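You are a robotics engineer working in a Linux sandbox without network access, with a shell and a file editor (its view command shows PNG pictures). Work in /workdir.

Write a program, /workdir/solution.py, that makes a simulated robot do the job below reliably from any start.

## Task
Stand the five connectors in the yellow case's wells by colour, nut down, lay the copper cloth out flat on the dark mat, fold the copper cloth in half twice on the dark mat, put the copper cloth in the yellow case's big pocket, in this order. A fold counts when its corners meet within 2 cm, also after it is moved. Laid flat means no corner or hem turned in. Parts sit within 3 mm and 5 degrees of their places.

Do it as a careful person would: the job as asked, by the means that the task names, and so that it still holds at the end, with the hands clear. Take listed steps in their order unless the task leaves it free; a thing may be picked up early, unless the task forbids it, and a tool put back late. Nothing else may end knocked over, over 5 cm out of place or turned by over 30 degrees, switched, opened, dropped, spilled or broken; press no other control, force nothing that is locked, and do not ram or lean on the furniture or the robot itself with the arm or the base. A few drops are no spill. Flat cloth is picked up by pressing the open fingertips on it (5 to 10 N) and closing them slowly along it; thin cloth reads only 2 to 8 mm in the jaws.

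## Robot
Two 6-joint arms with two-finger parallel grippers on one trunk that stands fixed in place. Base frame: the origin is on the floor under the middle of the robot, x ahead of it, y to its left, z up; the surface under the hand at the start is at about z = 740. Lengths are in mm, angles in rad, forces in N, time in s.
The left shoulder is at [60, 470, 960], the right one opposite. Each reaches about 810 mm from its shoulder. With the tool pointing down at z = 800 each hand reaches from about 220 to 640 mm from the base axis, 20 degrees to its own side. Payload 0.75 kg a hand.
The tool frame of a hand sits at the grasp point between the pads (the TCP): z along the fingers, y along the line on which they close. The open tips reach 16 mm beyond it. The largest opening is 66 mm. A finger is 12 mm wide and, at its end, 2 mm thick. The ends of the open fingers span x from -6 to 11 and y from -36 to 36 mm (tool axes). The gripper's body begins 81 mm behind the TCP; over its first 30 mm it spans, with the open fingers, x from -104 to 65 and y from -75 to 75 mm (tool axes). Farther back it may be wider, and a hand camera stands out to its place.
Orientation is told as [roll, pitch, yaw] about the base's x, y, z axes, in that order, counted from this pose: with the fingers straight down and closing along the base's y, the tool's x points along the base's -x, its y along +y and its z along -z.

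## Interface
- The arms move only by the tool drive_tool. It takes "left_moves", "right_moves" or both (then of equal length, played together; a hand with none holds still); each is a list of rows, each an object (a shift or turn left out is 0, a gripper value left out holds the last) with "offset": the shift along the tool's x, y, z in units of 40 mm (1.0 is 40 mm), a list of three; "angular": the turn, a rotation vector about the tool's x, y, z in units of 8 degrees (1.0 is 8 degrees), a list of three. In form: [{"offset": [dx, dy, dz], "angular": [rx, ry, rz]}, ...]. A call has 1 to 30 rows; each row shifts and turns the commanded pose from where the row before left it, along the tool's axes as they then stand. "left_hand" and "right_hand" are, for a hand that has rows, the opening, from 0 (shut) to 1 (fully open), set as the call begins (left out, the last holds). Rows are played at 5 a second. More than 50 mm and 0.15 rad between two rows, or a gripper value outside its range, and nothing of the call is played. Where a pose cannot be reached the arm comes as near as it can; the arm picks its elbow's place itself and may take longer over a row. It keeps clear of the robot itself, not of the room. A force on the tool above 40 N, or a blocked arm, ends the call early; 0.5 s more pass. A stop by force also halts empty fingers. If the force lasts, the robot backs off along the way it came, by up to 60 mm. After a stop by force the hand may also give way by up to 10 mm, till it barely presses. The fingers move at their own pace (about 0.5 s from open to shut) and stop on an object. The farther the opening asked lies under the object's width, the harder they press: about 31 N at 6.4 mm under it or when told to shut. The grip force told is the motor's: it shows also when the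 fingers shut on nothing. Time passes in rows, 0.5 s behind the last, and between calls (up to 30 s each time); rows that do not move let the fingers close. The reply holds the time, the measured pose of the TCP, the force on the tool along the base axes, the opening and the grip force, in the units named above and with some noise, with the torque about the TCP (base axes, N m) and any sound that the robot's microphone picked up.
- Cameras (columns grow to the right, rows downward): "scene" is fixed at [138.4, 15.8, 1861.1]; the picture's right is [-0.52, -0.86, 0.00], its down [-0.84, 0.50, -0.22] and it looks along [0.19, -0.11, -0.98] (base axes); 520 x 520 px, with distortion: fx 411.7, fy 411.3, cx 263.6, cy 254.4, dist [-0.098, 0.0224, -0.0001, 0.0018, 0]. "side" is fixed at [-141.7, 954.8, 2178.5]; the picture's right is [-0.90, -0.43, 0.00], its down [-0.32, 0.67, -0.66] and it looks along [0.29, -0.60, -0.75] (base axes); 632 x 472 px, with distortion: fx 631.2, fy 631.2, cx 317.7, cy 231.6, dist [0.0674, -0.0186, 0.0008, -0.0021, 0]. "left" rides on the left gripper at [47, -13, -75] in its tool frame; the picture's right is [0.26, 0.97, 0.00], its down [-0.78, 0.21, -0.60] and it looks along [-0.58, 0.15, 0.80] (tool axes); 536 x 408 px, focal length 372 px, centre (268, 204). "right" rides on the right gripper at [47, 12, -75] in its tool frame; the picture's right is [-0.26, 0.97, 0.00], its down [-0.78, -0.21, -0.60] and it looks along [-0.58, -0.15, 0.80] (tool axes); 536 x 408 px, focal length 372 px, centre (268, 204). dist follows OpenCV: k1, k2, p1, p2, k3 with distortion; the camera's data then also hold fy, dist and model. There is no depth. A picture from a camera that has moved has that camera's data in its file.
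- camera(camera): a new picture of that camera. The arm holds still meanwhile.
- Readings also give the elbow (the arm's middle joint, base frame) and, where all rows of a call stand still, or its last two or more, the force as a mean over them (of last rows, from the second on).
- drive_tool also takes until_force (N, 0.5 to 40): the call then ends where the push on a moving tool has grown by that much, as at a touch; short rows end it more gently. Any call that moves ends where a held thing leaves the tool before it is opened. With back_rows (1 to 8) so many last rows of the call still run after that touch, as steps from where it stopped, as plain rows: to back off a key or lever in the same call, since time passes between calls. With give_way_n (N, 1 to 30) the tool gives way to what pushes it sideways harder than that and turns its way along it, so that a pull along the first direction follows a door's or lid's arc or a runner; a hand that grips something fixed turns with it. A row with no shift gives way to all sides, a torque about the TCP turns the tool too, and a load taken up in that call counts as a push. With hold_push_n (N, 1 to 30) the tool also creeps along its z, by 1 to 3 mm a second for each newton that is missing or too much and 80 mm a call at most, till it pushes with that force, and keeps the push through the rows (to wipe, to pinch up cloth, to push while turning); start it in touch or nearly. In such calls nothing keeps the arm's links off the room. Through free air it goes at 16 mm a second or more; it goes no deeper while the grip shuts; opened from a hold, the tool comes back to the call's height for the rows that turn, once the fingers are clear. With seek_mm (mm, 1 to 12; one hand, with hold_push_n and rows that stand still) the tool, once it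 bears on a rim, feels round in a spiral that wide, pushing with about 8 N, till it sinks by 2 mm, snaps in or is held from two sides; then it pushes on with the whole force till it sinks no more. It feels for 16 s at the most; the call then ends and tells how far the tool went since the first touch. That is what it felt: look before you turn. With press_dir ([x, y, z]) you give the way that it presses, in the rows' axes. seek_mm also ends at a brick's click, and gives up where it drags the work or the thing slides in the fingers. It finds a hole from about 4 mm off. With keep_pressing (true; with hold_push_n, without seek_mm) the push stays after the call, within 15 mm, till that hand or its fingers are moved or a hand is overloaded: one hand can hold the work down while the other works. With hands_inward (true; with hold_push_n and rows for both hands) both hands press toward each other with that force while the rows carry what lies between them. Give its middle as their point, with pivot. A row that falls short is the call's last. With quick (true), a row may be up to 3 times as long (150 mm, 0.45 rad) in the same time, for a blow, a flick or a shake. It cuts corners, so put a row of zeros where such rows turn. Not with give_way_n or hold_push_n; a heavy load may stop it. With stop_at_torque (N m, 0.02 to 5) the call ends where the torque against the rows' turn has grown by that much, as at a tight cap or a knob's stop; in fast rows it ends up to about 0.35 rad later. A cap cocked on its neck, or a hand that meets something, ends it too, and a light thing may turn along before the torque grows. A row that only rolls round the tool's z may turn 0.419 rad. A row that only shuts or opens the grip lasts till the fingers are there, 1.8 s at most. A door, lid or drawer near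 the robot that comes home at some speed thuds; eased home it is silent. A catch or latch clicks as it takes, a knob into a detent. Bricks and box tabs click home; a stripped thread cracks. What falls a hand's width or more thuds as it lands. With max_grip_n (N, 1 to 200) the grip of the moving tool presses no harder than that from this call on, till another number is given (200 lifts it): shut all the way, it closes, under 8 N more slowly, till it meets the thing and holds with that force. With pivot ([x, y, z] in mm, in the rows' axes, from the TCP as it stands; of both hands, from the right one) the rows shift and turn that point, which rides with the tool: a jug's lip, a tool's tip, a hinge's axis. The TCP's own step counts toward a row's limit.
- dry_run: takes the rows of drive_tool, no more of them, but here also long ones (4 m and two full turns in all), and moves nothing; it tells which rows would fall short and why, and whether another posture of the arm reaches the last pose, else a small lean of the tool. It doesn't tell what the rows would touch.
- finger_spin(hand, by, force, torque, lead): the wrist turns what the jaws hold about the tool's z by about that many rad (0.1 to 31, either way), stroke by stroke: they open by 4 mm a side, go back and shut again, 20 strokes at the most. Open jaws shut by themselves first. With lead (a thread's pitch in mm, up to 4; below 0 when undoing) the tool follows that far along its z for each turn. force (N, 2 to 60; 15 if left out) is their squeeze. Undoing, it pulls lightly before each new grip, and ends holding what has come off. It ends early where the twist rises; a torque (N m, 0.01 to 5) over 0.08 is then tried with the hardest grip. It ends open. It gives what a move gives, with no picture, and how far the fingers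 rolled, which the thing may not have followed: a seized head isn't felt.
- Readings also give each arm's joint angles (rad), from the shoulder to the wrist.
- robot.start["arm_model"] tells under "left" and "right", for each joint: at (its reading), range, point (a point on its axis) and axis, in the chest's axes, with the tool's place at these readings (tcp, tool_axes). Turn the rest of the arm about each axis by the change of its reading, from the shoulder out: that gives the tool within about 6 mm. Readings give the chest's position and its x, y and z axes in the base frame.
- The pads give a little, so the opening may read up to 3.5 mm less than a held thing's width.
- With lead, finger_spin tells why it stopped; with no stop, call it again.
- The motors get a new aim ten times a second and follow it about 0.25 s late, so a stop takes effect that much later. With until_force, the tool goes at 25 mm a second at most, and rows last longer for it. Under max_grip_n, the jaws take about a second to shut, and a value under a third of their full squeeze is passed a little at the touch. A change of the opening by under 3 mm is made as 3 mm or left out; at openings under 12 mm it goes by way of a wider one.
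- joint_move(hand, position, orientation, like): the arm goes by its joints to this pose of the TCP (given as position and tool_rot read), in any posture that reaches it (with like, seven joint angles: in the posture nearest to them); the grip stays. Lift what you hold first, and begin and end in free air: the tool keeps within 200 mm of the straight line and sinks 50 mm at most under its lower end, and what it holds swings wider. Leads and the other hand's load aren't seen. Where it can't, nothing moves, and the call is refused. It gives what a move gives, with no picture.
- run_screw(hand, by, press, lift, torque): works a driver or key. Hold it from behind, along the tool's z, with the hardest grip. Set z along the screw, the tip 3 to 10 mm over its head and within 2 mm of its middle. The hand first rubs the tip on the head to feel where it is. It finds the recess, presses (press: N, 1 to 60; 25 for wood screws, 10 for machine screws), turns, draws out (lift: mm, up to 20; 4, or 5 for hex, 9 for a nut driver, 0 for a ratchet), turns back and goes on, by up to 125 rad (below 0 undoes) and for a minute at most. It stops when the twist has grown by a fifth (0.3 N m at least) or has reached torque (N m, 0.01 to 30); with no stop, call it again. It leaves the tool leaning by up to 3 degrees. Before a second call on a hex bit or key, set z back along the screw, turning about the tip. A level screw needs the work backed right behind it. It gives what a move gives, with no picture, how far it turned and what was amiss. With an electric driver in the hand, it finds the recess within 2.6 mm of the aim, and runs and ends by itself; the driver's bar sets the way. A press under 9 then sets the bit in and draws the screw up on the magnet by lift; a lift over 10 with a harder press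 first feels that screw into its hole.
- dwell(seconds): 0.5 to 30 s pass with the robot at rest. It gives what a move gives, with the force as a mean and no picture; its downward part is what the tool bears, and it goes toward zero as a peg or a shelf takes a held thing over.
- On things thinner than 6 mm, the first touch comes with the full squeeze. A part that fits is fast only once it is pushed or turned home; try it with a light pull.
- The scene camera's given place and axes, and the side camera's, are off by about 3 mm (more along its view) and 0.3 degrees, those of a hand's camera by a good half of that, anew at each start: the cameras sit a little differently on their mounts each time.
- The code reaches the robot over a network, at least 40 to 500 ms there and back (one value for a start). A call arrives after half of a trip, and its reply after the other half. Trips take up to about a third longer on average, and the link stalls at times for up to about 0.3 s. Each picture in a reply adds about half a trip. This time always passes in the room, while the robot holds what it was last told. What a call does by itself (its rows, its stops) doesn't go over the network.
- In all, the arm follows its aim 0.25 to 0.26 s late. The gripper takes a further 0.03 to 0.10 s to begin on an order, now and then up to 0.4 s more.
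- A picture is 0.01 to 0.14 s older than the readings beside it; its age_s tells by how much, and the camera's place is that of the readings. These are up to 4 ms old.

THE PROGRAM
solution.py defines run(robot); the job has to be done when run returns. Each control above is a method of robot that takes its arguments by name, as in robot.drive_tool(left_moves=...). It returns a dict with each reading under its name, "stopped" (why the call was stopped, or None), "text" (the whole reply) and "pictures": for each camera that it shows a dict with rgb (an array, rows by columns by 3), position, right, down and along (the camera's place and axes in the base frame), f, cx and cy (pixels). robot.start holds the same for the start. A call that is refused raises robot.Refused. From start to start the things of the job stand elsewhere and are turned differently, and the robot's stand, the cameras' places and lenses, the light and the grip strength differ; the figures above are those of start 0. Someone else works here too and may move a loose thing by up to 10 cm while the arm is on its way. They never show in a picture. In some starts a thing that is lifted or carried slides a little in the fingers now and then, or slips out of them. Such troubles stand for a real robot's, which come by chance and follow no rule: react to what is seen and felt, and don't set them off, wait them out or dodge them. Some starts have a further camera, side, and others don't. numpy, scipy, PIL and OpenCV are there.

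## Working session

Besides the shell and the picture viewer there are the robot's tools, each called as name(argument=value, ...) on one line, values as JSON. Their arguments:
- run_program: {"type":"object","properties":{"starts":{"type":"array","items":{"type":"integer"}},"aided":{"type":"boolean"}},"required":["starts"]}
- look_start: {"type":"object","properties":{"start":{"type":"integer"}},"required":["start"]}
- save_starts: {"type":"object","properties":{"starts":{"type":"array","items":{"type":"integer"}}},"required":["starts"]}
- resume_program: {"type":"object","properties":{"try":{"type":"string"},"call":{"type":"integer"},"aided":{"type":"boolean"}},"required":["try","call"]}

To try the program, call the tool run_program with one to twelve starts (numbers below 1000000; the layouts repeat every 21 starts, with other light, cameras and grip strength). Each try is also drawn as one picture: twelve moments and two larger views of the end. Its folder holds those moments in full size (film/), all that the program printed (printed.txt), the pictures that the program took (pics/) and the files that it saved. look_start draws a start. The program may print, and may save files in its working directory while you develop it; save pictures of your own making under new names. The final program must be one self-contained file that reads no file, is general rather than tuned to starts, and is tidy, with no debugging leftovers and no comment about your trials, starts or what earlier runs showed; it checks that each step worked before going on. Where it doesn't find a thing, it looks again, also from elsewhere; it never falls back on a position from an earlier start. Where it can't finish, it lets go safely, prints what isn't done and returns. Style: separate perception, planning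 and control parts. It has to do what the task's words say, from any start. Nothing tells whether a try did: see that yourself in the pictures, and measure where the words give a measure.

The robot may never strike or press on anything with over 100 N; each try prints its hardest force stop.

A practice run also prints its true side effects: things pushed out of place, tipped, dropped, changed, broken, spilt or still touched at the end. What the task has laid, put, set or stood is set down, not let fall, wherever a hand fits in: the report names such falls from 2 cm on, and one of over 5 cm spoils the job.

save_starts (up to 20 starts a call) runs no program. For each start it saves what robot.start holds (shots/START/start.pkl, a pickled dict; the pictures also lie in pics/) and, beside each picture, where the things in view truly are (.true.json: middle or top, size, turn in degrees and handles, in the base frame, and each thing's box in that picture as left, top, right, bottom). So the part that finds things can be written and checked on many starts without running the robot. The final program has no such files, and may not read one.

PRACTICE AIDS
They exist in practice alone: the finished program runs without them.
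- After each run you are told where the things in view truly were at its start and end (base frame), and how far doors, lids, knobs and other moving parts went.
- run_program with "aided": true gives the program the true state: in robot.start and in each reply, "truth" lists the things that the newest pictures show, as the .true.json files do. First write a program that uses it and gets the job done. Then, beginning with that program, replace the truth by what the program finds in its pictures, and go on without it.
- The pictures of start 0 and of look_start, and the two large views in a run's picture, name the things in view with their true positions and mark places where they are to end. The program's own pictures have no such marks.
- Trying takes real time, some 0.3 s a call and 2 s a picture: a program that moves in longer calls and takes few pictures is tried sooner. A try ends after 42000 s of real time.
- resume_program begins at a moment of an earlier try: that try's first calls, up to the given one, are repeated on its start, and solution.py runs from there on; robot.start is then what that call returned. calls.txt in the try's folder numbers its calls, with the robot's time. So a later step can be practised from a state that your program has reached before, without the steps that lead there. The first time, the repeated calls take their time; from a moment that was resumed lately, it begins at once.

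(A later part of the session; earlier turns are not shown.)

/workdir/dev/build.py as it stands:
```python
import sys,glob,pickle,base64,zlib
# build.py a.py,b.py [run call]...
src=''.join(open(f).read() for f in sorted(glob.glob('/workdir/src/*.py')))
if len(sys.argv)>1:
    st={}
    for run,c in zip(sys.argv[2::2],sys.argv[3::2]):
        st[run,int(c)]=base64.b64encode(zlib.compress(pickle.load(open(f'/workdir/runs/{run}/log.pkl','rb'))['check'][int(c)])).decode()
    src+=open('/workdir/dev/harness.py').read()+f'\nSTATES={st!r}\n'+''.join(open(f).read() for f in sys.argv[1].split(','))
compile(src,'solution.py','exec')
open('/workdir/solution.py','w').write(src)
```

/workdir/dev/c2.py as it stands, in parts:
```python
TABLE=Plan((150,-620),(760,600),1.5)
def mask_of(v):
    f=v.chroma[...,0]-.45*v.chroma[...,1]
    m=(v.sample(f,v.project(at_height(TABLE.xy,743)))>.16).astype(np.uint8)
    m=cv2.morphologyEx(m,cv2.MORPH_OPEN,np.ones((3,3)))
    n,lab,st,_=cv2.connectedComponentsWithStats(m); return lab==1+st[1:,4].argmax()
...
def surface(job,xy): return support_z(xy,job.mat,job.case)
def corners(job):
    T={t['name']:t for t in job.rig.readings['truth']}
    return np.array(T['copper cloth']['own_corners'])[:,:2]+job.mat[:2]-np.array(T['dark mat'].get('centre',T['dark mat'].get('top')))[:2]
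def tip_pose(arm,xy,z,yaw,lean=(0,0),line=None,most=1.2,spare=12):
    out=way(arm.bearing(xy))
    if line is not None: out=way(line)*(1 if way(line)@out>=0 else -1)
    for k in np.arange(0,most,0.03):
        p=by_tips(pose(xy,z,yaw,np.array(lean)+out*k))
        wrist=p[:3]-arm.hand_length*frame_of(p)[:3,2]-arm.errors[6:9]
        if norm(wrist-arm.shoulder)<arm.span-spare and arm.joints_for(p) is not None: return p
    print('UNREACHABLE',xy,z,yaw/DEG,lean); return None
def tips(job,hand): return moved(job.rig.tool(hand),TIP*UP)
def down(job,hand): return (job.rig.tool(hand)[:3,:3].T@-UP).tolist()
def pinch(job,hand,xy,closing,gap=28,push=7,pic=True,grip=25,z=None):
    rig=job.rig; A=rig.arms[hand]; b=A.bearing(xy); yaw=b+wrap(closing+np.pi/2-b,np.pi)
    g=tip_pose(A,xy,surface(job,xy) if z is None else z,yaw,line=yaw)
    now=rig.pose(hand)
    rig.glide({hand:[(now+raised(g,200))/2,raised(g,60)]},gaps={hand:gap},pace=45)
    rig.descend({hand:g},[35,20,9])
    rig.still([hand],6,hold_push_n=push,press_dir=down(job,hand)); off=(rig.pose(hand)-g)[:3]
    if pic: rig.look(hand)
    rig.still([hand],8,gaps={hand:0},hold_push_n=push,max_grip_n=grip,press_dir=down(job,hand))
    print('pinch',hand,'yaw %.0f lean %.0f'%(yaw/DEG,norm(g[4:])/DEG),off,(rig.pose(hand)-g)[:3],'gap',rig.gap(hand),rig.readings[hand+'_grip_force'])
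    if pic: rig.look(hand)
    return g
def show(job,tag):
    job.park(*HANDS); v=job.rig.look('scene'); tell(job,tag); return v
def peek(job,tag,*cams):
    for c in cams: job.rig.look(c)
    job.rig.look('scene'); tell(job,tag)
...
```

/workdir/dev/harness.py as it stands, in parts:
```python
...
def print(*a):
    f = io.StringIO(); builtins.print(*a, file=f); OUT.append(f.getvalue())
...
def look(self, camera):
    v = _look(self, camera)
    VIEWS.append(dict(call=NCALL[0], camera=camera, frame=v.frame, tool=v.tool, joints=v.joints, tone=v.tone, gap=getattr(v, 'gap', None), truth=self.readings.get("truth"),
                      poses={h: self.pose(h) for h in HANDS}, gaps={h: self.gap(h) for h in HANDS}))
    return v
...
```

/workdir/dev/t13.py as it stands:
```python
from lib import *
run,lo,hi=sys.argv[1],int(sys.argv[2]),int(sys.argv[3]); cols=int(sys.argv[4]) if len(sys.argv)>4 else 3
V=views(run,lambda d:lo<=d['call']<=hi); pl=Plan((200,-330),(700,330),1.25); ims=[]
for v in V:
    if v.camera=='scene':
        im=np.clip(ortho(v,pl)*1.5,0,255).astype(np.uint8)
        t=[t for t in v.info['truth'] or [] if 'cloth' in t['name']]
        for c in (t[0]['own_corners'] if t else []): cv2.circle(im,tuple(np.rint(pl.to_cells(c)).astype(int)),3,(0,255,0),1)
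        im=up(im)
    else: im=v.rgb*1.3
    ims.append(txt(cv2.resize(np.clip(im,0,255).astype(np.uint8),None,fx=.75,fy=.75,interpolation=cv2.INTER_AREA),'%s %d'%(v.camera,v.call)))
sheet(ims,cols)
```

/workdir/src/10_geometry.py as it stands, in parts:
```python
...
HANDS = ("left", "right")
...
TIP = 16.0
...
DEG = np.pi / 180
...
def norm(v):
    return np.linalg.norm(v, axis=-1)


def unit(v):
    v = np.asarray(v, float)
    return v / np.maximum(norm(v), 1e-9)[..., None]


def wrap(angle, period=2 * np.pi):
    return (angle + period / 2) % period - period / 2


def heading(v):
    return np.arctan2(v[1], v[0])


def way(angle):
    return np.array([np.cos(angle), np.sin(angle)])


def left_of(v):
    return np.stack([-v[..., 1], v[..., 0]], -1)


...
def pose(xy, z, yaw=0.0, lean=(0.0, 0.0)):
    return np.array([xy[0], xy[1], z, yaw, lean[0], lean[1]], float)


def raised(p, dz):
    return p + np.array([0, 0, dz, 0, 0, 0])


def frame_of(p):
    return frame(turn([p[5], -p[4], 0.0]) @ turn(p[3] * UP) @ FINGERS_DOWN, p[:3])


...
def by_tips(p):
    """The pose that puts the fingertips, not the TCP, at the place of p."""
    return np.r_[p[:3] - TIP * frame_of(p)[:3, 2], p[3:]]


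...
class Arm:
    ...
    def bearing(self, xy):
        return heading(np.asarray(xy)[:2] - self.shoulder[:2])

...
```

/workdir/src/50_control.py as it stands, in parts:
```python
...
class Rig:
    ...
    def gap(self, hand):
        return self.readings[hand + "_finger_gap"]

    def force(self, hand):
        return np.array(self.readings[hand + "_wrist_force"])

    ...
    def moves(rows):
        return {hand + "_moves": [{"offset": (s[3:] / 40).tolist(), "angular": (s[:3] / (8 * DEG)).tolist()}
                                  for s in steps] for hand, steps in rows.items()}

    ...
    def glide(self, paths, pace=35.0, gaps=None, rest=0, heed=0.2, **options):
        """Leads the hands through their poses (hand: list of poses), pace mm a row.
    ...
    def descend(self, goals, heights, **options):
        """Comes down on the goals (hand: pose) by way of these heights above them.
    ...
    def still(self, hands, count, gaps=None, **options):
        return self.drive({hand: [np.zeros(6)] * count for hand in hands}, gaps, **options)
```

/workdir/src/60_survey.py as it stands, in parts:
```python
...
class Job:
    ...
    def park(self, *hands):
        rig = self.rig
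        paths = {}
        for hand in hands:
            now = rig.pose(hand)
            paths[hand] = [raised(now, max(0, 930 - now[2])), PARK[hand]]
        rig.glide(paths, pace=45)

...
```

View /workdir/pics/a.png

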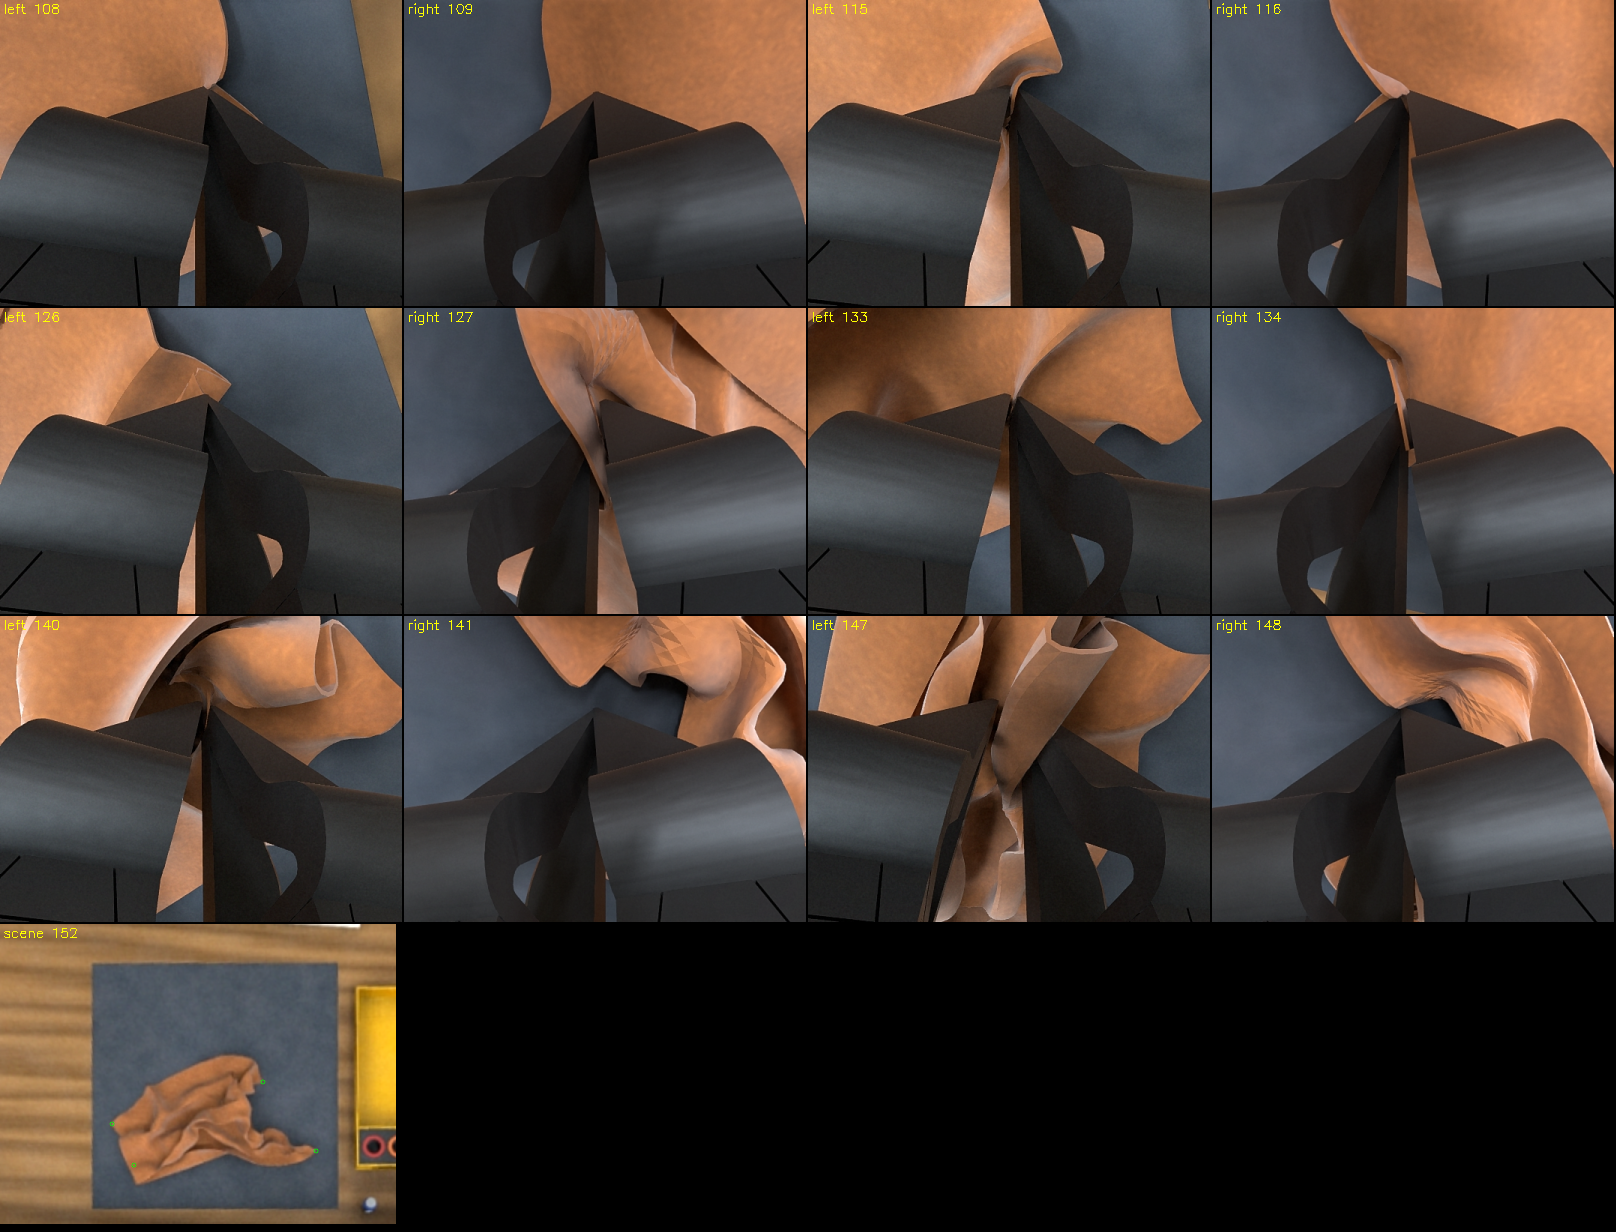

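```bash
cd /workdir/dev; cat > e9.py <<'E'
def trial(job,xys,gaps,push,grip,leans,steps=1,rows=6):
    rig=job.rig; G={h:by_tips(pose(xys[h],742,rig.arms[h].bearing(xys[h]),way(rig.arms[h].bearing(xys[h]))*leans[h]*DEG)) for h in HANDS}
    rig.glide({h:[raised(G[h],60)] for h in HANDS},gaps=gaps,pace=40,max_grip_n=200)
    rig.descend(G,[25,9])
    rig.still(HANDS,5,hold_push_n=push); f=[rig.force(h)[2] for h in HANDS]; t=rig.readings['clock']; dz=[rig.pose(h)[2]-G[h][2] for h in HANDS]
    tl=[rig.pose(h)[4:]@way(G[h][3]+np.pi/2)/DEG for h in HANDS]
    for k in range(steps):
        rig.still(HANDS,rows if k==steps-1 else 1,gaps={h:gaps[h]*(1-(k+1)/steps) for h in HANDS},hold_push_n=push,max_grip_n=grip)
    print('[%d]'%NCALL[0],'gaps',list(gaps.values()),'leans',list(leans.values()),'push %d grip %d steps %d'%(push,grip,steps),'dz',np.array(dz),'tilt',np.array(tl),'fz',np.array(f),'t %.1f'%(rig.readings['clock']-t),'| GAP',[(rig.gap(h),rig.readings[h+'_grip_force']) for h in HANDS])
    for h in HANDS: rig.look(h)
    rig.still(HANDS,3,gaps=gaps,max_grip_n=200,hold_push_n=push); rig.glide({h:[raised(G[h],60)] for h in HANDS})
def experiment(job):
    rig=job.rig
    spots={'left':[(470,85),(400,85),(330,60),(440,40)],'right':[(490,-110),(420,-110),(350,-100),(470,-70)]}
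    rig.glide({h:[pose(spots[h][0],950,rig.arms[h].bearing(spots[h][0])),pose(spots[h][0],820,rig.arms[h].bearing(spots[h][0]))] for h in HANDS},pace=45)
    T=[((40,40),7,200,(0,22)),((40,40),13,25,(22,0)),((66,40),20,25,(0,22))]
    for k,(gaps,push,grip,leans) in enumerate(T):
        trial(job,{h:np.array(spots[h][k],float) for h in HANDS},dict(zip(HANDS,gaps)),push,grip,dict(zip(HANDS,leans)))
    show(job,'end')
E
python3 build.py c2.py,e9.py 008_start1 103
cat > res.sh <<'E'
#!/bin/bash
# res.sh lo cols
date; cd /workdir/runs; R=$(ls -t | head -1); echo $R; cat $R/log.txt | grep -v "text: \['stopped"; cd ../dev; python3 t13.py $R $1 9999 ${2:-4}
E
chmod +x res.sh
```

```text
(no output)
```

resume_program(try="008_start1", call=103, aided=true)

```text
start 1: the program ran to its end; ended at 263 s after 30 calls; force stops 0; side effects: none; picture: runs/016_start1/film.png
truly, at the start (base frame, mm): red attenuator middle [255.0, -479.0, 768.0], turned -88.0 degrees; orange attenuator middle [253.0, -360.0, 768.0], turned -36.0 degrees; blue attenuator middle [227.0, -282.0, 768.0], turned -95.0 degrees; white finned load middle [350.0, -569.0, 769.0], turned 108.0 degrees; green stub aerial middle [292.0, -560.0, 780.0], turned -145.0 degrees; copper cloth middle [443.0, 336.0, 757.0], its own corners [[533.0, 379.0, 741.0], [437.0, 352.0, 741.0], [334.0, 273.0, 741.0], [510.0, 322.0, 741.0]], 21% lying open; dark mat top [430.0, -30.0, 742.0], turned -90.0 degrees; yellow case's big pocket top [465.0, -375.0, 744.0], turned -90.0 degrees; yellow case middle [435.0, -375.0, 757.0], turned -90.0 degrees
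truly, at the end (base frame, mm): red attenuator middle [255.0, -479.0, 768.0], turned -88.0 degrees; orange attenuator middle [253.0, -360.0, 768.0], turned -36.0 degrees; blue attenuator middle [227.0, -282.0, 768.0], turned -95.0 degrees; white finned load middle [350.0, -569.0, 769.0], turned 108.0 degrees; green stub aerial middle [292.0, -560.0, 780.0], turned -145.0 degrees; copper cloth middle [407.0, -16.0, 747.0], its own corners [[525.0, 150.0, 743.0], [541.0, -169.0, 749.0], [309.0, -180.0, 751.0], [326.0, 127.0, 751.0]], 71% lying open; dark mat top [430.0, -30.0, 742.0], turned -90.0 degrees; yellow case's big pocket top [465.0, -375.0, 744.0], turned -90.0 degrees
```

```bash
/workdir/dev/res.sh 104
```

```text
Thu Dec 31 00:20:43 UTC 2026
016_start1
resumed ('008_start1', 103) 206.7 206.9
[109] gaps [40, 40] leans [0, 22] push 7 grip 200 steps 1 dz [2.75 4.29] tilt [ 0.13 -0.16] fz [9.3 7.9] t 6.7 | GAP [(4.0, 5.7), (2.0, 4.3)]
[118] gaps [40, 40] leans [22, 0] push 13 grip 25 steps 1 dz [5.91 0.41] tilt [ 0.18 -0.02] fz [13. 20.] t 3.3 | GAP [(1.8, 32.7), (1.8, 33.0)]
[127] gaps [66, 40] leans [0, 22] push 20 grip 25 steps 1 dz [2.69 3.62] tilt [0.01 0.11] fz [23.8 20.5] t 4.0 | GAP [(2.8, 33.2), (2.0, 27.4)]
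[133] end t=262 gaps 66.0 40.0 ([[525, 150, 743], [541, -169, 749], [309, -180, 751], [326, 127, 751]], 0.71, 768.0)
```

View /workdir/pics/a.png

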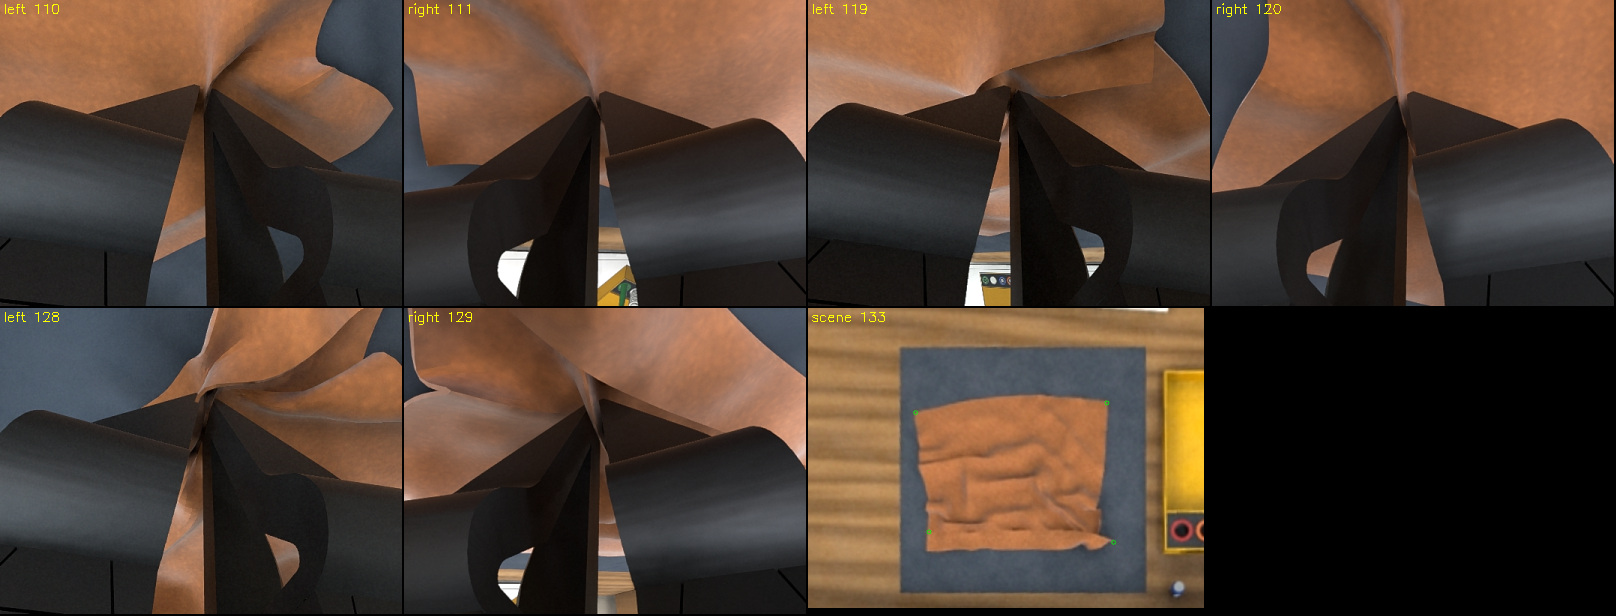

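```bash
cd /workdir/dev; cat > e10.py <<'E'
def experiment(job):
    rig=job.rig; job.park(*HANDS); first=True; data=[]
    for h,y in (('right',-200),('left',130)):
        rig.glide({h:[pose((330,y),900,rig.arms[h].bearing((330,y)))]},pace=45)
        for yaw in ((0,45,90,135) if h=='right' else (0,-90)):
          for lean in ((0,0),(20,0),(35,0),(-20,0)):
            for z in ((742,772) if lean==(0,0) else (742,)):
                P=[by_tips(pose((x,y),z,yaw*DEG,np.array(lean)*DEG)) for x in np.arange(360,200,-6.)]
                P=[raised(P[0],60)]+P
                r=rig.robot.dry_run(**rig.moves({h:rig.rows(h,P,rig.aims[h],np.inf)}))
                if first: print({k:v for k,v in r.items() if k!='pictures'}); first=False
                import re
                rows=[int(k) for k in re.findall(r'row (\d+)[^;]*body',r['text'])]
                print(h,yaw,lean,z,'x fails at',(360-6*(min(rows)-2)) if rows else None,r['text'][:110] if not rows else '')
        job.park(h)
E
python3 build.py c2.py,e10.py
```

```text
(no output)
```

run_program(starts=[0], aided=true)

```text
start 0: the program ran to its end; ended at 33 s after 35 calls; force stops 0; side effects: none; picture: runs/017_start0/film.png
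truly, at the start (base frame, mm): red attenuator middle [313.0, -580.0, 768.0], turned -94.0 degrees; orange attenuator middle [222.0, -409.0, 768.0], turned -172.0 degrees; blue attenuator middle [226.0, -301.0, 768.0], turned -99.0 degrees; white finned load middle [253.0, -523.0, 769.0], turned -159.0 degrees; green stub aerial middle [259.0, -344.0, 780.0], turned -52.0 degrees; copper cloth middle [429.0, 304.0, 762.0], its own corners [[524.0, 330.0, 741.0], [429.0, 302.0, 741.0], [327.0, 242.0, 741.0], [506.0, 333.0, 760.0]], 19% lying open; dark mat top [430.0, -30.0, 742.0], turned -90.0 degrees; yellow case's big pocket top [465.0, -375.0, 744.0], turned -90.0 degrees; yellow case middle [435.0, -375.0, 757.0], turned -90.0 degrees; leaflet middle [777.0, 18.0, 873.0], turned -97.0 degrees
truly, at the end (base frame, mm): red attenuator middle [313.0, -580.0, 768.0], turned -94.0 degrees; orange attenuator middle [222.0, -409.0, 768.0], turned -172.0 degrees; blue attenuator middle [226.0, -301.0, 768.0], turned -99.0 degrees; white finned load middle [253.0, -523.0, 769.0], turned -159.0 degrees; green stub aerial middle [259.0, -344.0, 780.0], turned -52.0 degrees; copper cloth middle [429.0, 304.0, 762.0], its own corners [[524.0, 330.0, 741.0], [429.0, 302.0, 741.0], [327.0, 242.0, 741.0], [506.0, 333.0, 760.0]], 19% lying open; dark mat top [430.0, -30.0, 742.0], turned -90.0 degrees; yellow case's big pocket top [465.0, -375.0, 744.0], turned -90.0 degrees
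```

```bash
cd /workdir/runs; R=$(ls -t | head -1); echo $R; cut -c1-700 $R/log.txt
```

```text
017_start0
{'stopped': None, 'text': "right hand would fall short: row 24, 25, 26, 27, 28 (row 24: the arm would meet the robot's body; short by 5.0 mm and 0.0 rad; no clear posture reaches the last pose from here; it does with the tool turned by [0.0, 0.262, 0.0] rad about the base axes)", 'right hand would fall short': "row 24, 25, 26, 27, 28 (row 24: the arm would meet the robot's body; short by 5.0 mm and 0.0 rad; no clear posture reaches the last pose from here; it does with the tool turned by [0.0, 0.262, 0.0] rad about the base axes)", 'truth': [{'name': 'red attenuator', 'centre': [313.0, -580.0, 768.0], 'size': [20.0, 20.0, 56.0], 'yaw': -94.0, 'tilt': 0, 'foot_top_z': [740.0, 797.0]}, {'name'
right 0 (0, 0) 742 x fails at 228 
right 0 (0, 0) 772 x fails at None every row is in reach
right 0 (20, 0) 742 x fails at 264 
right 0 (35, 0) 742 x fails at 276 
right 0 (-20, 0) 742 x fails at None every row is in reach
right 45 (0, 0) 742 x fails at 228 
right 45 (0, 0) 772 x fails at 228 
right 45 (20, 0) 742 x fails at 270 
right 45 (35, 0) 742 x fails at 282 
right 45 (-20, 0) 742 x fails at 204 
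right 90 (0, 0) 742 x fails at 240 
right 90 (0, 0) 772 x fails at 228 
right 90 (20, 0) 742 x fails at 276 
right 90 (35, 0) 742 x fails at 294 
right 90 (-20, 0) 742 x fails at 204 
right 135 (0, 0) 742 x fails at 234 
right 135 (0, 0) 772 x fails at 222 
right 135 (20, 0) 742 x fails at 300 
right 135 (35, 0) 742 x fails at 324 
right 135 (-20, 0) 742 x fails at 204 
left 0 (0, 0) 742 x fails at 228 
left 0 (0, 0) 772 x fails at None every row is in reach
left 0 (20, 0) 742 x fails at 264 
left 0 (35, 0) 742 x fails at 276 
left 0 (-20, 0) 742 x fails at None every row is in reach
left -90 (0, 0) 742 x fails at 240 
left -90 (0, 0) 772 x fails at 228 
left -90 (20, 0) 742 x fails at 276 
left -90 (35, 0) 742 x fails at 294 
left -90 (-20, 0) 742 x fails at 204 
```

```bash
cd /workdir/dev; python3 - <<'E'
s=open('c2.py').read()
a=s.index('def pinch('); b=s.index('def show(')
s=s[:a]+'''def pinch_pose(job,hand,xy,closing,z=None):
    A=job.rig.arms[hand]; b=A.bearing(xy); rel=wrap(closing+np.pi/2-b,np.pi)
    for k in np.arange(0,1.01,.05):
        yaw=b+rel*(1-k); g=tip_pose(A,xy,surface(job,xy) if z is None else z,yaw,line=yaw,most=.65,quiet=True)
        if g is not None: return g
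def pinch(job,spots,gap=30,push=9,pic=True,grip=200,z=None):
    """spots: hand->(xy,closing)"""
    rig=job.rig; G={h:pinch_pose(job,h,*s,z=z) for h,s in spots.items()}; H=list(G)
    rig.glide({h:[(rig.pose(h)+raised(G[h],200))/2,raised(G[h],60)] for h in H},gaps={h:gap for h in H},pace=45,max_grip_n=grip)
    rig.descend(G,[28,10])
    rig.still(H,5,hold_push_n=push); off={h:(rig.pose(h)-G[h])[:3] for h in H}
    if pic: [rig.look(h) for h in H]
    t=rig.readings['clock']; rig.still(H,6,gaps={h:0 for h in H},hold_push_n=push); t=rig.readings['clock']-t
    a={h:(rig.gap(h),rig.readings[h+'_grip_force']) for h in H}
    rig.still(H,2,gaps={h:0 for h in H})
    for h in H: print('[%d] pinch'%NCALL[0],h,'yaw %.0f lean %.0f'%(G[h][3]/DEG,norm(G[h][4:])/DEG),off[h],'t %.1f'%t,'GAP',a[h],rig.gap(h),rig.readings[h+'_grip_force'])
    if pic: [rig.look(h) for h in H]
    return G
'''+s[b:]
s=s.replace("spare=12):","spare=12,quiet=False):").replace("    print('UNREACHABLE',xy,z,yaw/DEG,lean); return None","    if not quiet: print('UNREACHABLE',xy,z,yaw/DEG,lean)")
open('c2.py','w').write(s)
E
cat > e8.py <<'E'
def experiment(job):
    rig=job.rig; show(job,'start'); C=corners(job); m=job.mat[:2]
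    far=C[np.argsort(C[:,0])[2:]]; l,r=far[np.argsort(-far[:,1])]
    u=unit(r-l); n=left_of(u)  # n points far
    P={'left':l+16*u-21*n,'right':r-16*u-21*n}
    G=pinch(job,{h:(P[h],heading(n)) for h in HANDS})
    yaws={'left':-np.pi/2,'right':np.pi/2}; yc=m[1]+15; w=286; near=270+34
    def st(x,z,lean=0): return {h:tip_pose(rig.arms[h],(x,yc+s*w/2),z,yaws[h],(lean,0)) for h,s in(('left',1),('right',-1))}
    S=[{h:raised(G[h],50) for h in HANDS},st(near+160,950),st(near+270,742+335)]
    rig.glide({h:[s[h] for s in S] for h in HANDS},pace=22,rest=4); peek(job,'hung')
    S=[st(near+255,742+260),st(near+45,742+60,.35),st(near,742+12,.5)]
    rig.glide({h:[s[h] for s in S] for h in HANDS},pace=20,rest=1); peek(job,'down',*HANDS)
    rig.still(HANDS,3,gaps={h:26 for h in HANDS}); peek(job,'open',*HANDS)
    S=[st(near-45,742+14,.1),st(near-55,742+80,0)]
    rig.glide({h:[s[h] for s in S] for h in HANDS},pace=12,rest=1,gaps={h:26 for h in HANDS}); peek(job,'away',*HANDS)
    show(job,'end')
E
python3 build.py c2.py,e8.py 008_start1 103
```

```text
(no output)
```

resume_program(try="008_start1", call=103, aided=true)

```text
start 1: the program ran to its end; ended at 251 s after 29 calls; force stops 0; side effects: none; picture: runs/018_start1/film.png
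truly, at the start (base frame, mm): red attenuator middle [255.0, -479.0, 768.0], turned -88.0 degrees; orange attenuator middle [253.0, -360.0, 768.0], turned -36.0 degrees; blue attenuator middle [227.0, -282.0, 768.0], turned -95.0 degrees; white finned load middle [350.0, -569.0, 769.0], turned 108.0 degrees; green stub aerial middle [292.0, -560.0, 780.0], turned -145.0 degrees; copper cloth middle [443.0, 336.0, 757.0], its own corners [[533.0, 379.0, 741.0], [437.0, 352.0, 741.0], [334.0, 273.0, 741.0], [510.0, 322.0, 741.0]], 21% lying open; dark mat top [430.0, -30.0, 742.0], turned -90.0 degrees; yellow case's big pocket top [465.0, -375.0, 744.0], turned -90.0 degrees; yellow case middle [435.0, -375.0, 757.0], turned -90.0 degrees
truly, at the end (base frame, mm): red attenuator middle [255.0, -479.0, 768.0], turned -88.0 degrees; orange attenuator middle [253.0, -360.0, 768.0], turned -36.0 degrees; blue attenuator middle [227.0, -282.0, 768.0], turned -95.0 degrees; white finned load middle [350.0, -569.0, 769.0], turned 108.0 degrees; green stub aerial middle [292.0, -560.0, 780.0], turned -145.0 degrees; copper cloth middle [440.0, 57.0, 751.0], its own corners [[290.0, 107.0, 755.0], [558.0, -31.0, 743.0], [352.0, -100.0, 751.0], [512.0, 162.0, 765.0]], 39% lying open; dark mat top [430.0, -30.0, 742.0], turned -90.0 degrees; yellow case's big pocket top [465.0, -375.0, 744.0], turned -90.0 degrees
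```

```bash
/workdir/dev/res.sh 106
```

```text
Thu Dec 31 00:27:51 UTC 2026
018_start1
resumed ('008_start1', 103) 206.7 206.9
[105] start t=208 gaps 66.0 66.0 ([[538, 150, 743], [549, -171, 749], [278, -192, 744], [281, 118, 755]], 0.85, 766.0)
[113] pinch left yaw -88 lean 0 [ 2.27 -2.49  2.97] t 7.4 GAP (2.2, 9.1) 2.2 9.5
[113] pinch right yaw 92 lean 0 [3.86 1.08 1.29] t 7.4 GAP (0.0, 25.6) 0.0 26.0
  [116] stopped: stopped in row 4 (right hand): the held thing left the tool; the commanded pose is now the measured one
[117] hung t=229 gaps 2.2 0.0 ([[516, 161, 788], [553, -154, 749], [285, -193, 745], [290, 120, 755]], 0.81, 796.0)
[122] down t=238 gaps 2.0 0.0 ([[309, 155, 766], [558, -32, 743], [352, -100, 751], [508, 162, 767]], 0.37, 780.0)
[126] open t=240 gaps 26.0 26.0 ([[316, 147, 776], [558, -31, 743], [352, -100, 751], [512, 162, 765]], 0.38, 778.0)
[130] away t=245 gaps 26.0 26.0 ([[290, 107, 755], [558, -31, 743], [352, -100, 751], [512, 162, 765]], 0.39, 778.0)
[132] end t=251 gaps 26.0 26.0 ([[290, 107, 755], [558, -31, 743], [352, -100, 751], [512, 162, 765]], 0.39, 778.0)
```

View /workdir/pics/a.png

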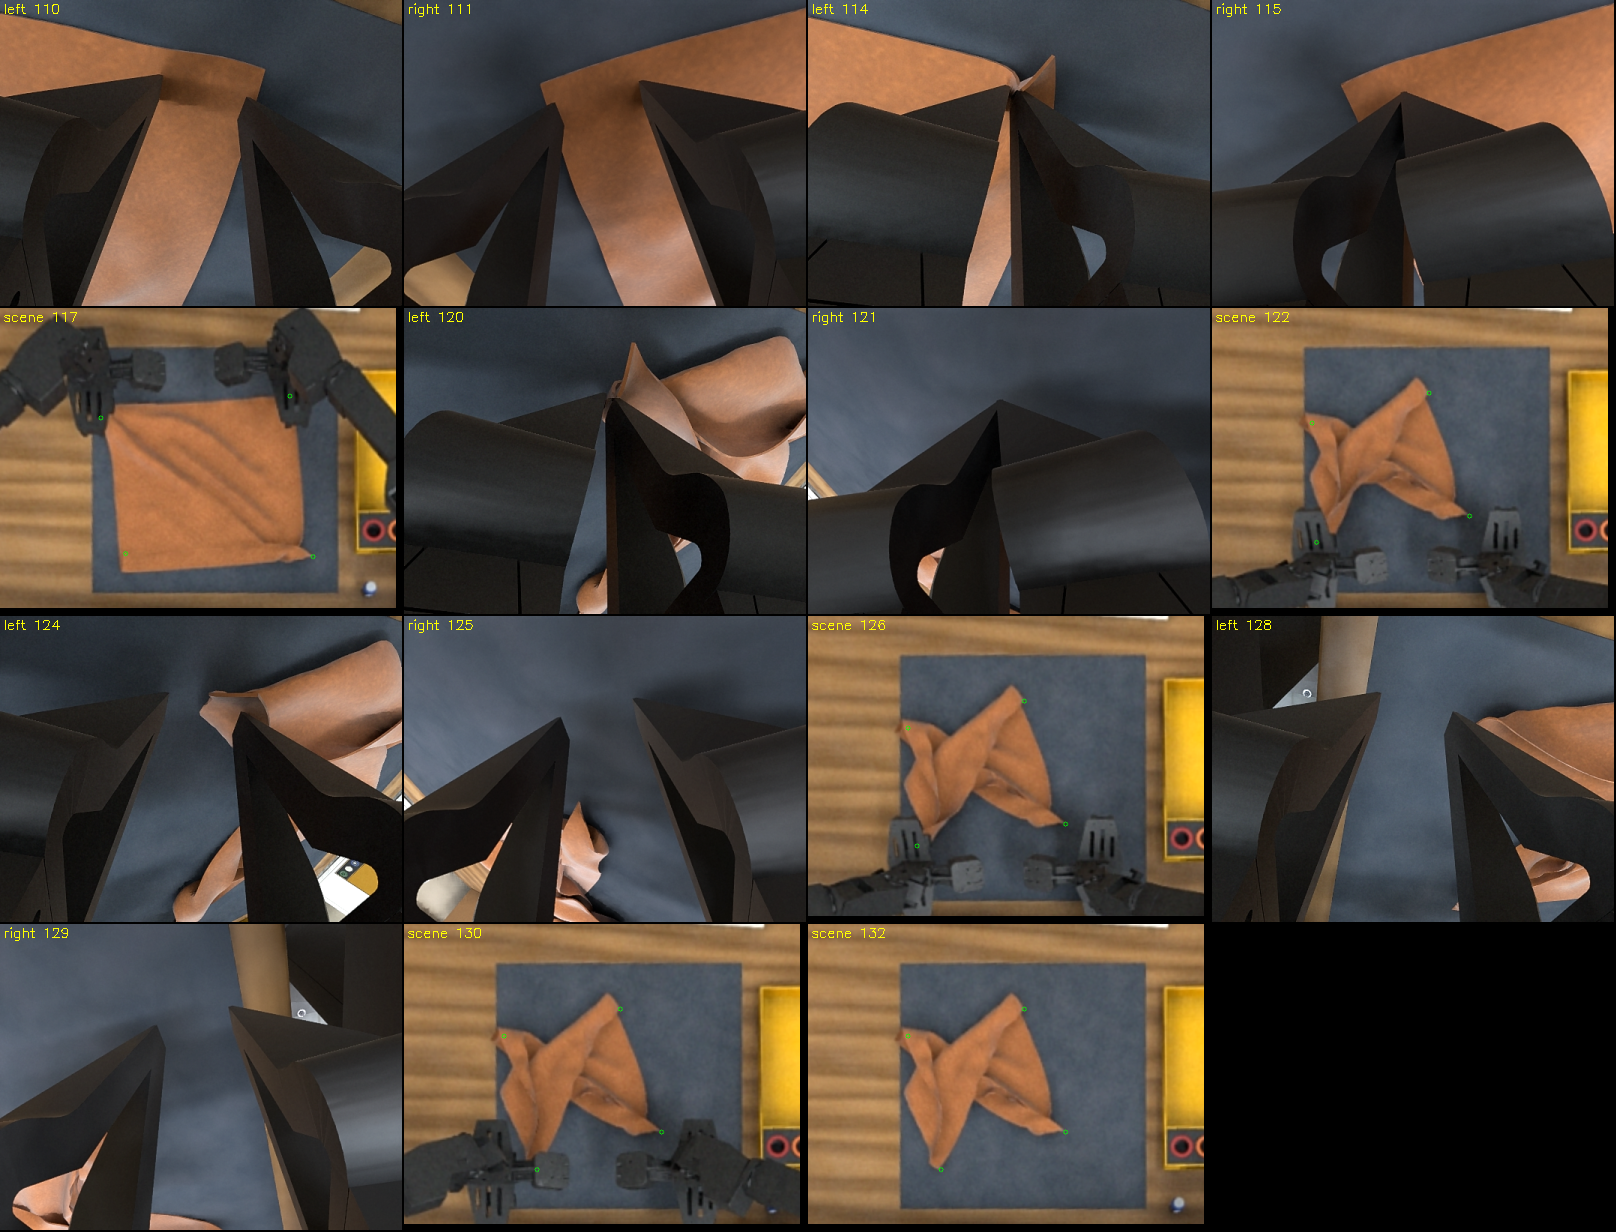

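```bash
cd /workdir/dev; cat > e9.py <<'E'
def trial(job,spots,gap,e,push,grip,tilts):
    """spots: hand->(edge point, outward)"""
    rig=job.rig; G={}
    for h,(p,n) in spots.items():
        g=pinch_pose(job,h,p-e*n,heading(n)); t=frame_of(g)[:3,2]*TIP+g[:3]
        G[h]=by_tips(pose(t,t[2],g[3],g[4:]-n*tilts[h]*DEG))
    rig.glide({h:[raised(G[h],55)] for h in HANDS},gaps={h:gap for h in HANDS},pace=40,max_grip_n=grip)
    rig.descend(G,[25,9])
    rig.still(HANDS,5,hold_push_n=push); t=rig.readings['clock']
    info={h:'e %.1f dz %.1f tilt %.1f'%((spots[h][0]-tips(job,h)[:2])@spots[h][1],rig.pose(h)[2]-G[h][2],-rig.pose(h)[4:]@spots[h][1]/DEG) for h in HANDS}
    rig.still(HANDS,6,gaps={h:0 for h in HANDS},hold_push_n=push)
    print('[%d]'%NCALL[0],'gap %d push %d grip %d'%(gap,push,grip),'t %.1f'%(rig.readings['clock']-t),[(info[h],rig.gap(h),rig.readings[h+'_grip_force']) for h in HANDS])
    for h in HANDS: rig.look(h)
    rig.glide({h:[raised(G[h],6)+np.r_[spots[h][1]*e*.6,0,0,0,0]] for h in HANDS},pace=10)
    rig.still(HANDS,2,gaps={h:gap for h in HANDS}); rig.glide({h:[raised(G[h],55)] for h in HANDS})
    for h in HANDS: rig.look(h)
def experiment(job):
    rig=job.rig; v=show(job,'start'); C=corners(job); M=mask_of(v)
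    def side(h,x):
        p=TABLE.xy[M]; p=p[np.abs(p[:,0]-x)<1]; s=1 if h=='left' else -1
        return p[(s*p[:,1]).argmax()],np.array([0.,s])
    S={'left':(C[0],unit([1,1])),'right':(C[1],unit([1,-1]))}
    rig.glide({h:[pose(S[h][0]-(30,0),950,rig.arms[h].bearing(S[h][0]))] for h in HANDS},pace=45)
    trial(job,S,46,17,10,25,{'left':0,'right':2})
    trial(job,{h:side(h,455) for h in HANDS},40,14,10,25,{'left':2,'right':0})
    trial(job,{h:side(h,385) for h in HANDS},56,21,14,25,{'left':0,'right':2})
    show(job,'end')
E
python3 build.py c2.py,e9.py 008_start1 103
```

```text
(no output)
```

resume_program(try="008_start1", call=103, aided=true)

```text
start 1: the program ran to its end; ended at 265 s after 41 calls; force stops 0; side effects: none; picture: runs/019_start1/film.png
truly, at the start (base frame, mm): red attenuator middle [255.0, -479.0, 768.0], turned -88.0 degrees; orange attenuator middle [253.0, -360.0, 768.0], turned -36.0 degrees; blue attenuator middle [227.0, -282.0, 768.0], turned -95.0 degrees; white finned load middle [350.0, -569.0, 769.0], turned 108.0 degrees; green stub aerial middle [292.0, -560.0, 780.0], turned -145.0 degrees; copper cloth middle [443.0, 336.0, 757.0], its own corners [[533.0, 379.0, 741.0], [437.0, 352.0, 741.0], [334.0, 273.0, 741.0], [510.0, 322.0, 741.0]], 21% lying open; dark mat top [430.0, -30.0, 742.0], turned -90.0 degrees; yellow case's big pocket top [465.0, -375.0, 744.0], turned -90.0 degrees; yellow case middle [435.0, -375.0, 757.0], turned -90.0 degrees
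truly, at the end (base frame, mm): red attenuator middle [255.0, -479.0, 768.0], turned -88.0 degrees; orange attenuator middle [253.0, -360.0, 768.0], turned -36.0 degrees; blue attenuator middle [227.0, -282.0, 768.0], turned -95.0 degrees; white finned load middle [350.0, -569.0, 769.0], turned 108.0 degrees; green stub aerial middle [292.0, -560.0, 780.0], turned -145.0 degrees; copper cloth middle [392.0, -17.0, 746.0], its own corners [[523.0, 155.0, 743.0], [541.0, -166.0, 751.0], [298.0, -189.0, 750.0], [289.0, 121.0, 754.0]], 79% lying open; dark mat top [430.0, -30.0, 742.0], turned -90.0 degrees; yellow case's big pocket top [465.0, -375.0, 744.0], turned -90.0 degrees
```

```bash
/workdir/dev/res.sh 106
```

```text
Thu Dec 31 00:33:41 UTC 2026
019_start1
resumed ('008_start1', 103) 206.7 206.9
[105] start t=208 gaps 66.0 66.0 ([[538, 150, 743], [549, -171, 749], [278, -192, 744], [281, 118, 755]], 0.85, 766.0)
[111] gap 46 push 10 grip 25 t 3.3 [('e 15.0 dz 2.8 tilt -0.0', 2.0, 33.3), ('e 14.2 dz 0.5 tilt 2.0', 1.8, 33.0)]
[123] gap 40 push 10 grip 25 t 3.5 [('e 14.1 dz 2.1 tilt 2.0', 2.0, 33.2), ('e 15.9 dz 0.3 tilt 0.5', 2.0, 32.7)]
[135] gap 56 push 14 grip 25 t 3.5 [('e 22.7 dz 2.0 tilt 0.7', 1.8, 32.9), ('e 20.0 dz 0.1 tilt 1.9', 2.2, 33.5)]
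[144] end t=265 gaps 56.2 56.0 ([[523, 155, 743], [541, -166, 751], [298, -189, 750], [289, 121, 754]], 0.79, 765.0)
```

View /workdir/pics/a.png

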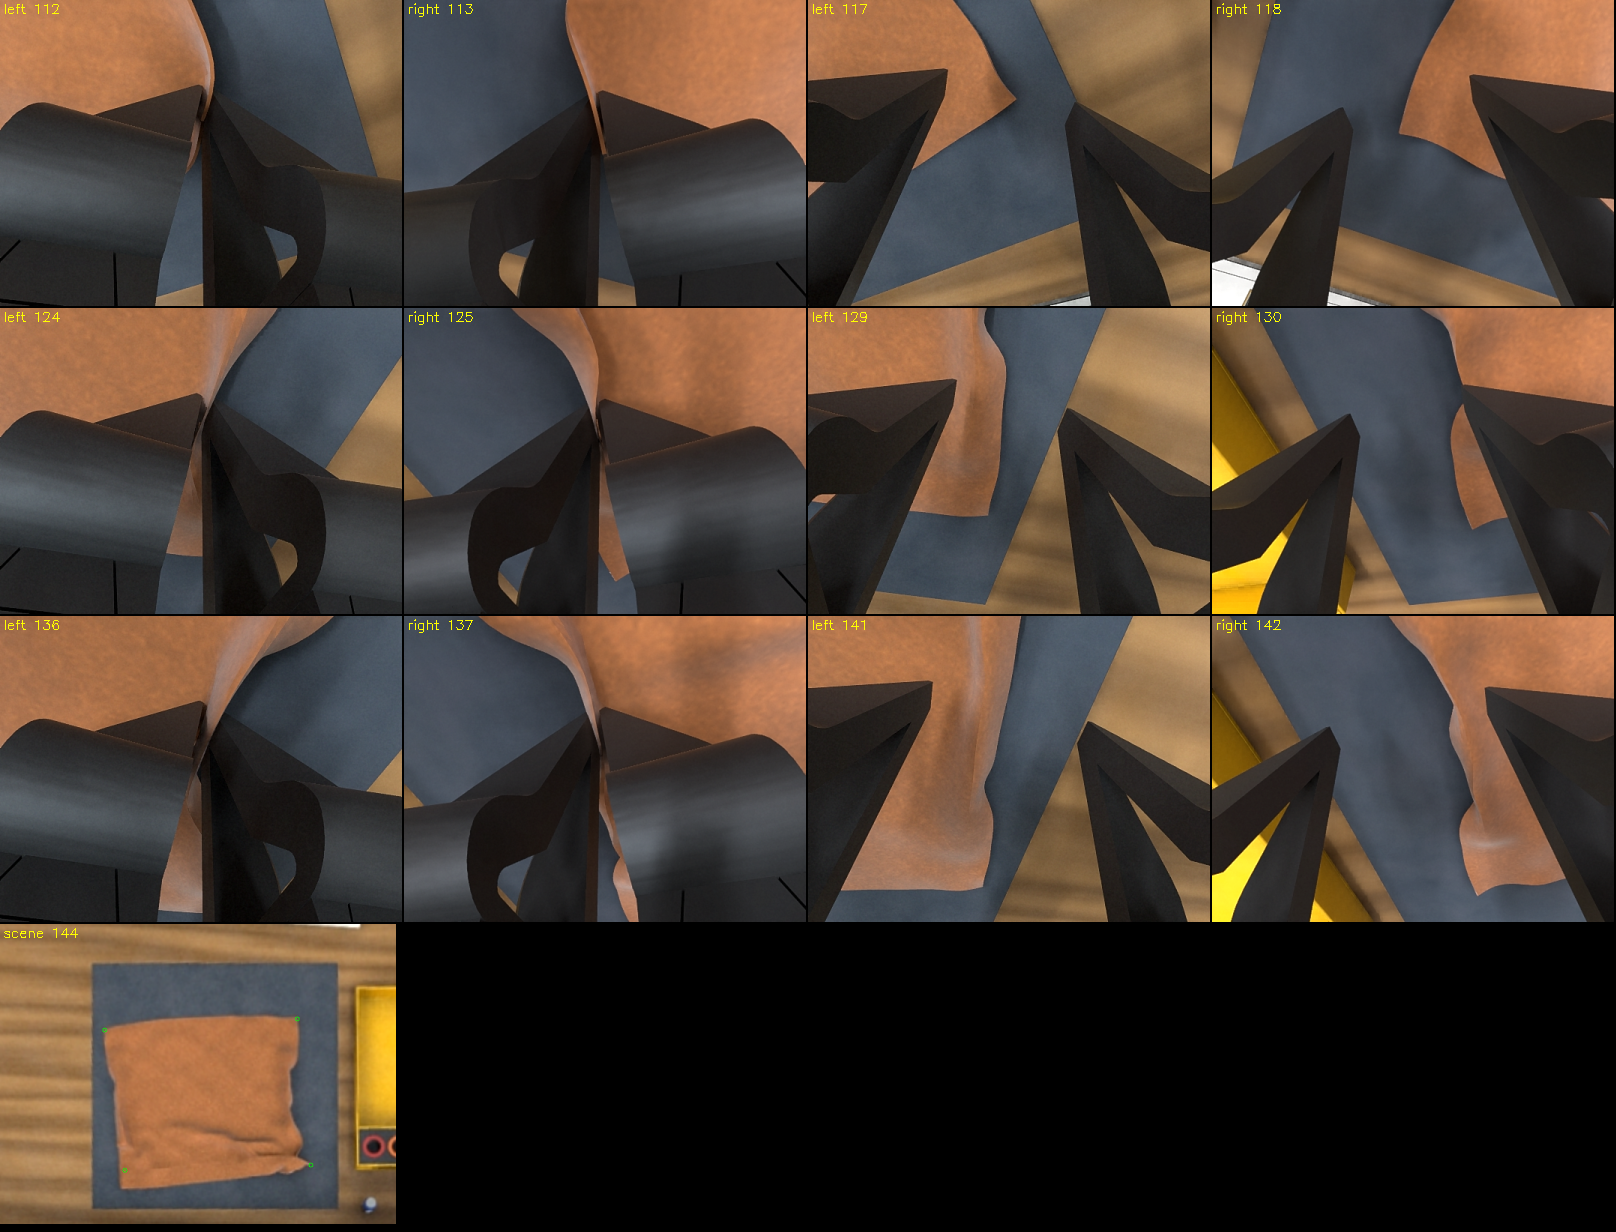

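```bash
cd /workdir/dev; cat >> c2.py <<'E'
def grab(job,spots,gap=46,e=17,push=10,tilt=1.5,pic=False):
    """spots: hand->(edge point, outward)"""
    rig=job.rig; G={}; H=list(spots)
    for h,(p,n) in spots.items():
        g=pinch_pose(job,h,p-e*n,heading(n)); t=frame_of(g)[:3,2]*TIP+g[:3]; c=way(g[3]+np.pi/2); c=c*np.sign(c@n)
        G[h]=by_tips(pose(t,t[2],g[3],g[4:]-c*tilt*DEG))
    rig.glide({h:[(rig.pose(h)+raised(G[h],200))/2 if norm(rig.pose(h)[:2]-G[h][:2])>100 else raised(G[h],70),raised(G[h],55)] for h in H},gaps={h:gap for h in H},pace=45,max_grip_n=25)
    rig.descend(G,[25,10])
    rig.still(H,5,hold_push_n=push)
    info={h:'yaw %.0f lean %.0f e %.1f dz %.1f'%(G[h][3]/DEG,norm(G[h][4:])/DEG,(spots[h][0]-tips(job,h)[:2])@spots[h][1],rig.pose(h)[2]-G[h][2]) for h in H}
    if pic: [rig.look(h) for h in H]
    rig.still(H,5,gaps={h:0 for h in H},hold_push_n=push)
    print('[%d] grab'%NCALL[0],[(info[h],rig.gap(h),rig.readings[h+'_grip_force']) for h in H])
    if pic: [rig.look(h) for h in H]
    return G
def shift(p,xy,dz=0): return p+np.r_[xy,dz,0,0,0]
def release(job,G,outs,gap=30,sweep=26,pic=False):
    rig=job.rig; H=list(G)
    rig.still(H,2,gaps={h:gap for h in H})
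    if pic: [rig.look(h) for h in H]
    rig.glide({h:[shift(G[h],outs[h]*sweep,1),shift(G[h],outs[h]*(sweep+6),45)] for h in H},pace=10,rest=1)
    if pic: [rig.look(h) for h in H]
E
cat > e8.py <<'E'
def experiment(job):
    rig=job.rig; show(job,'start'); C=corners(job); m=job.mat[:2]
    G=grab(job,{'left':(C[0],unit([1,1])),'right':(C[1],unit([1,-1]))})
    yc=m[1]+15; w=320-22; near=272+12
    def st(x,z,s,lean=0): return {h:tip_pose(rig.arms[h],(x,yc+k*w/2),z,G[h][3]-k*s*turnby*DEG,np.array([.4,-k*.9])*lean) for h,k,turnby in(('left',1,65),('right',-1,0))}
    S=[{h:raised(G[h],50) for h in HANDS},st(near+170,950,.3),st(near+270,742+345,.5)]
    rig.glide({h:[s[h] for s in S] for h in HANDS},pace=22,rest=4); peek(job,'hung',*HANDS)
    S=[st(near+255,742+270,.6),st(near+45,742+55,1,.3),st(near,742+12,1,.4)]
    rig.glide({h:[s[h] for s in S] for h in HANDS},pace=20); E=st(near,742+5,1,.4); rig.descend(E,[0]); peek(job,'down',*HANDS)
    release(job,E,{'left':unit([-1,1]),'right':unit([-1,-1])},pic=True)
    show(job,'end')
E
python3 build.py c2.py,e8.py 008_start1 103
```

```text
(no output)
```

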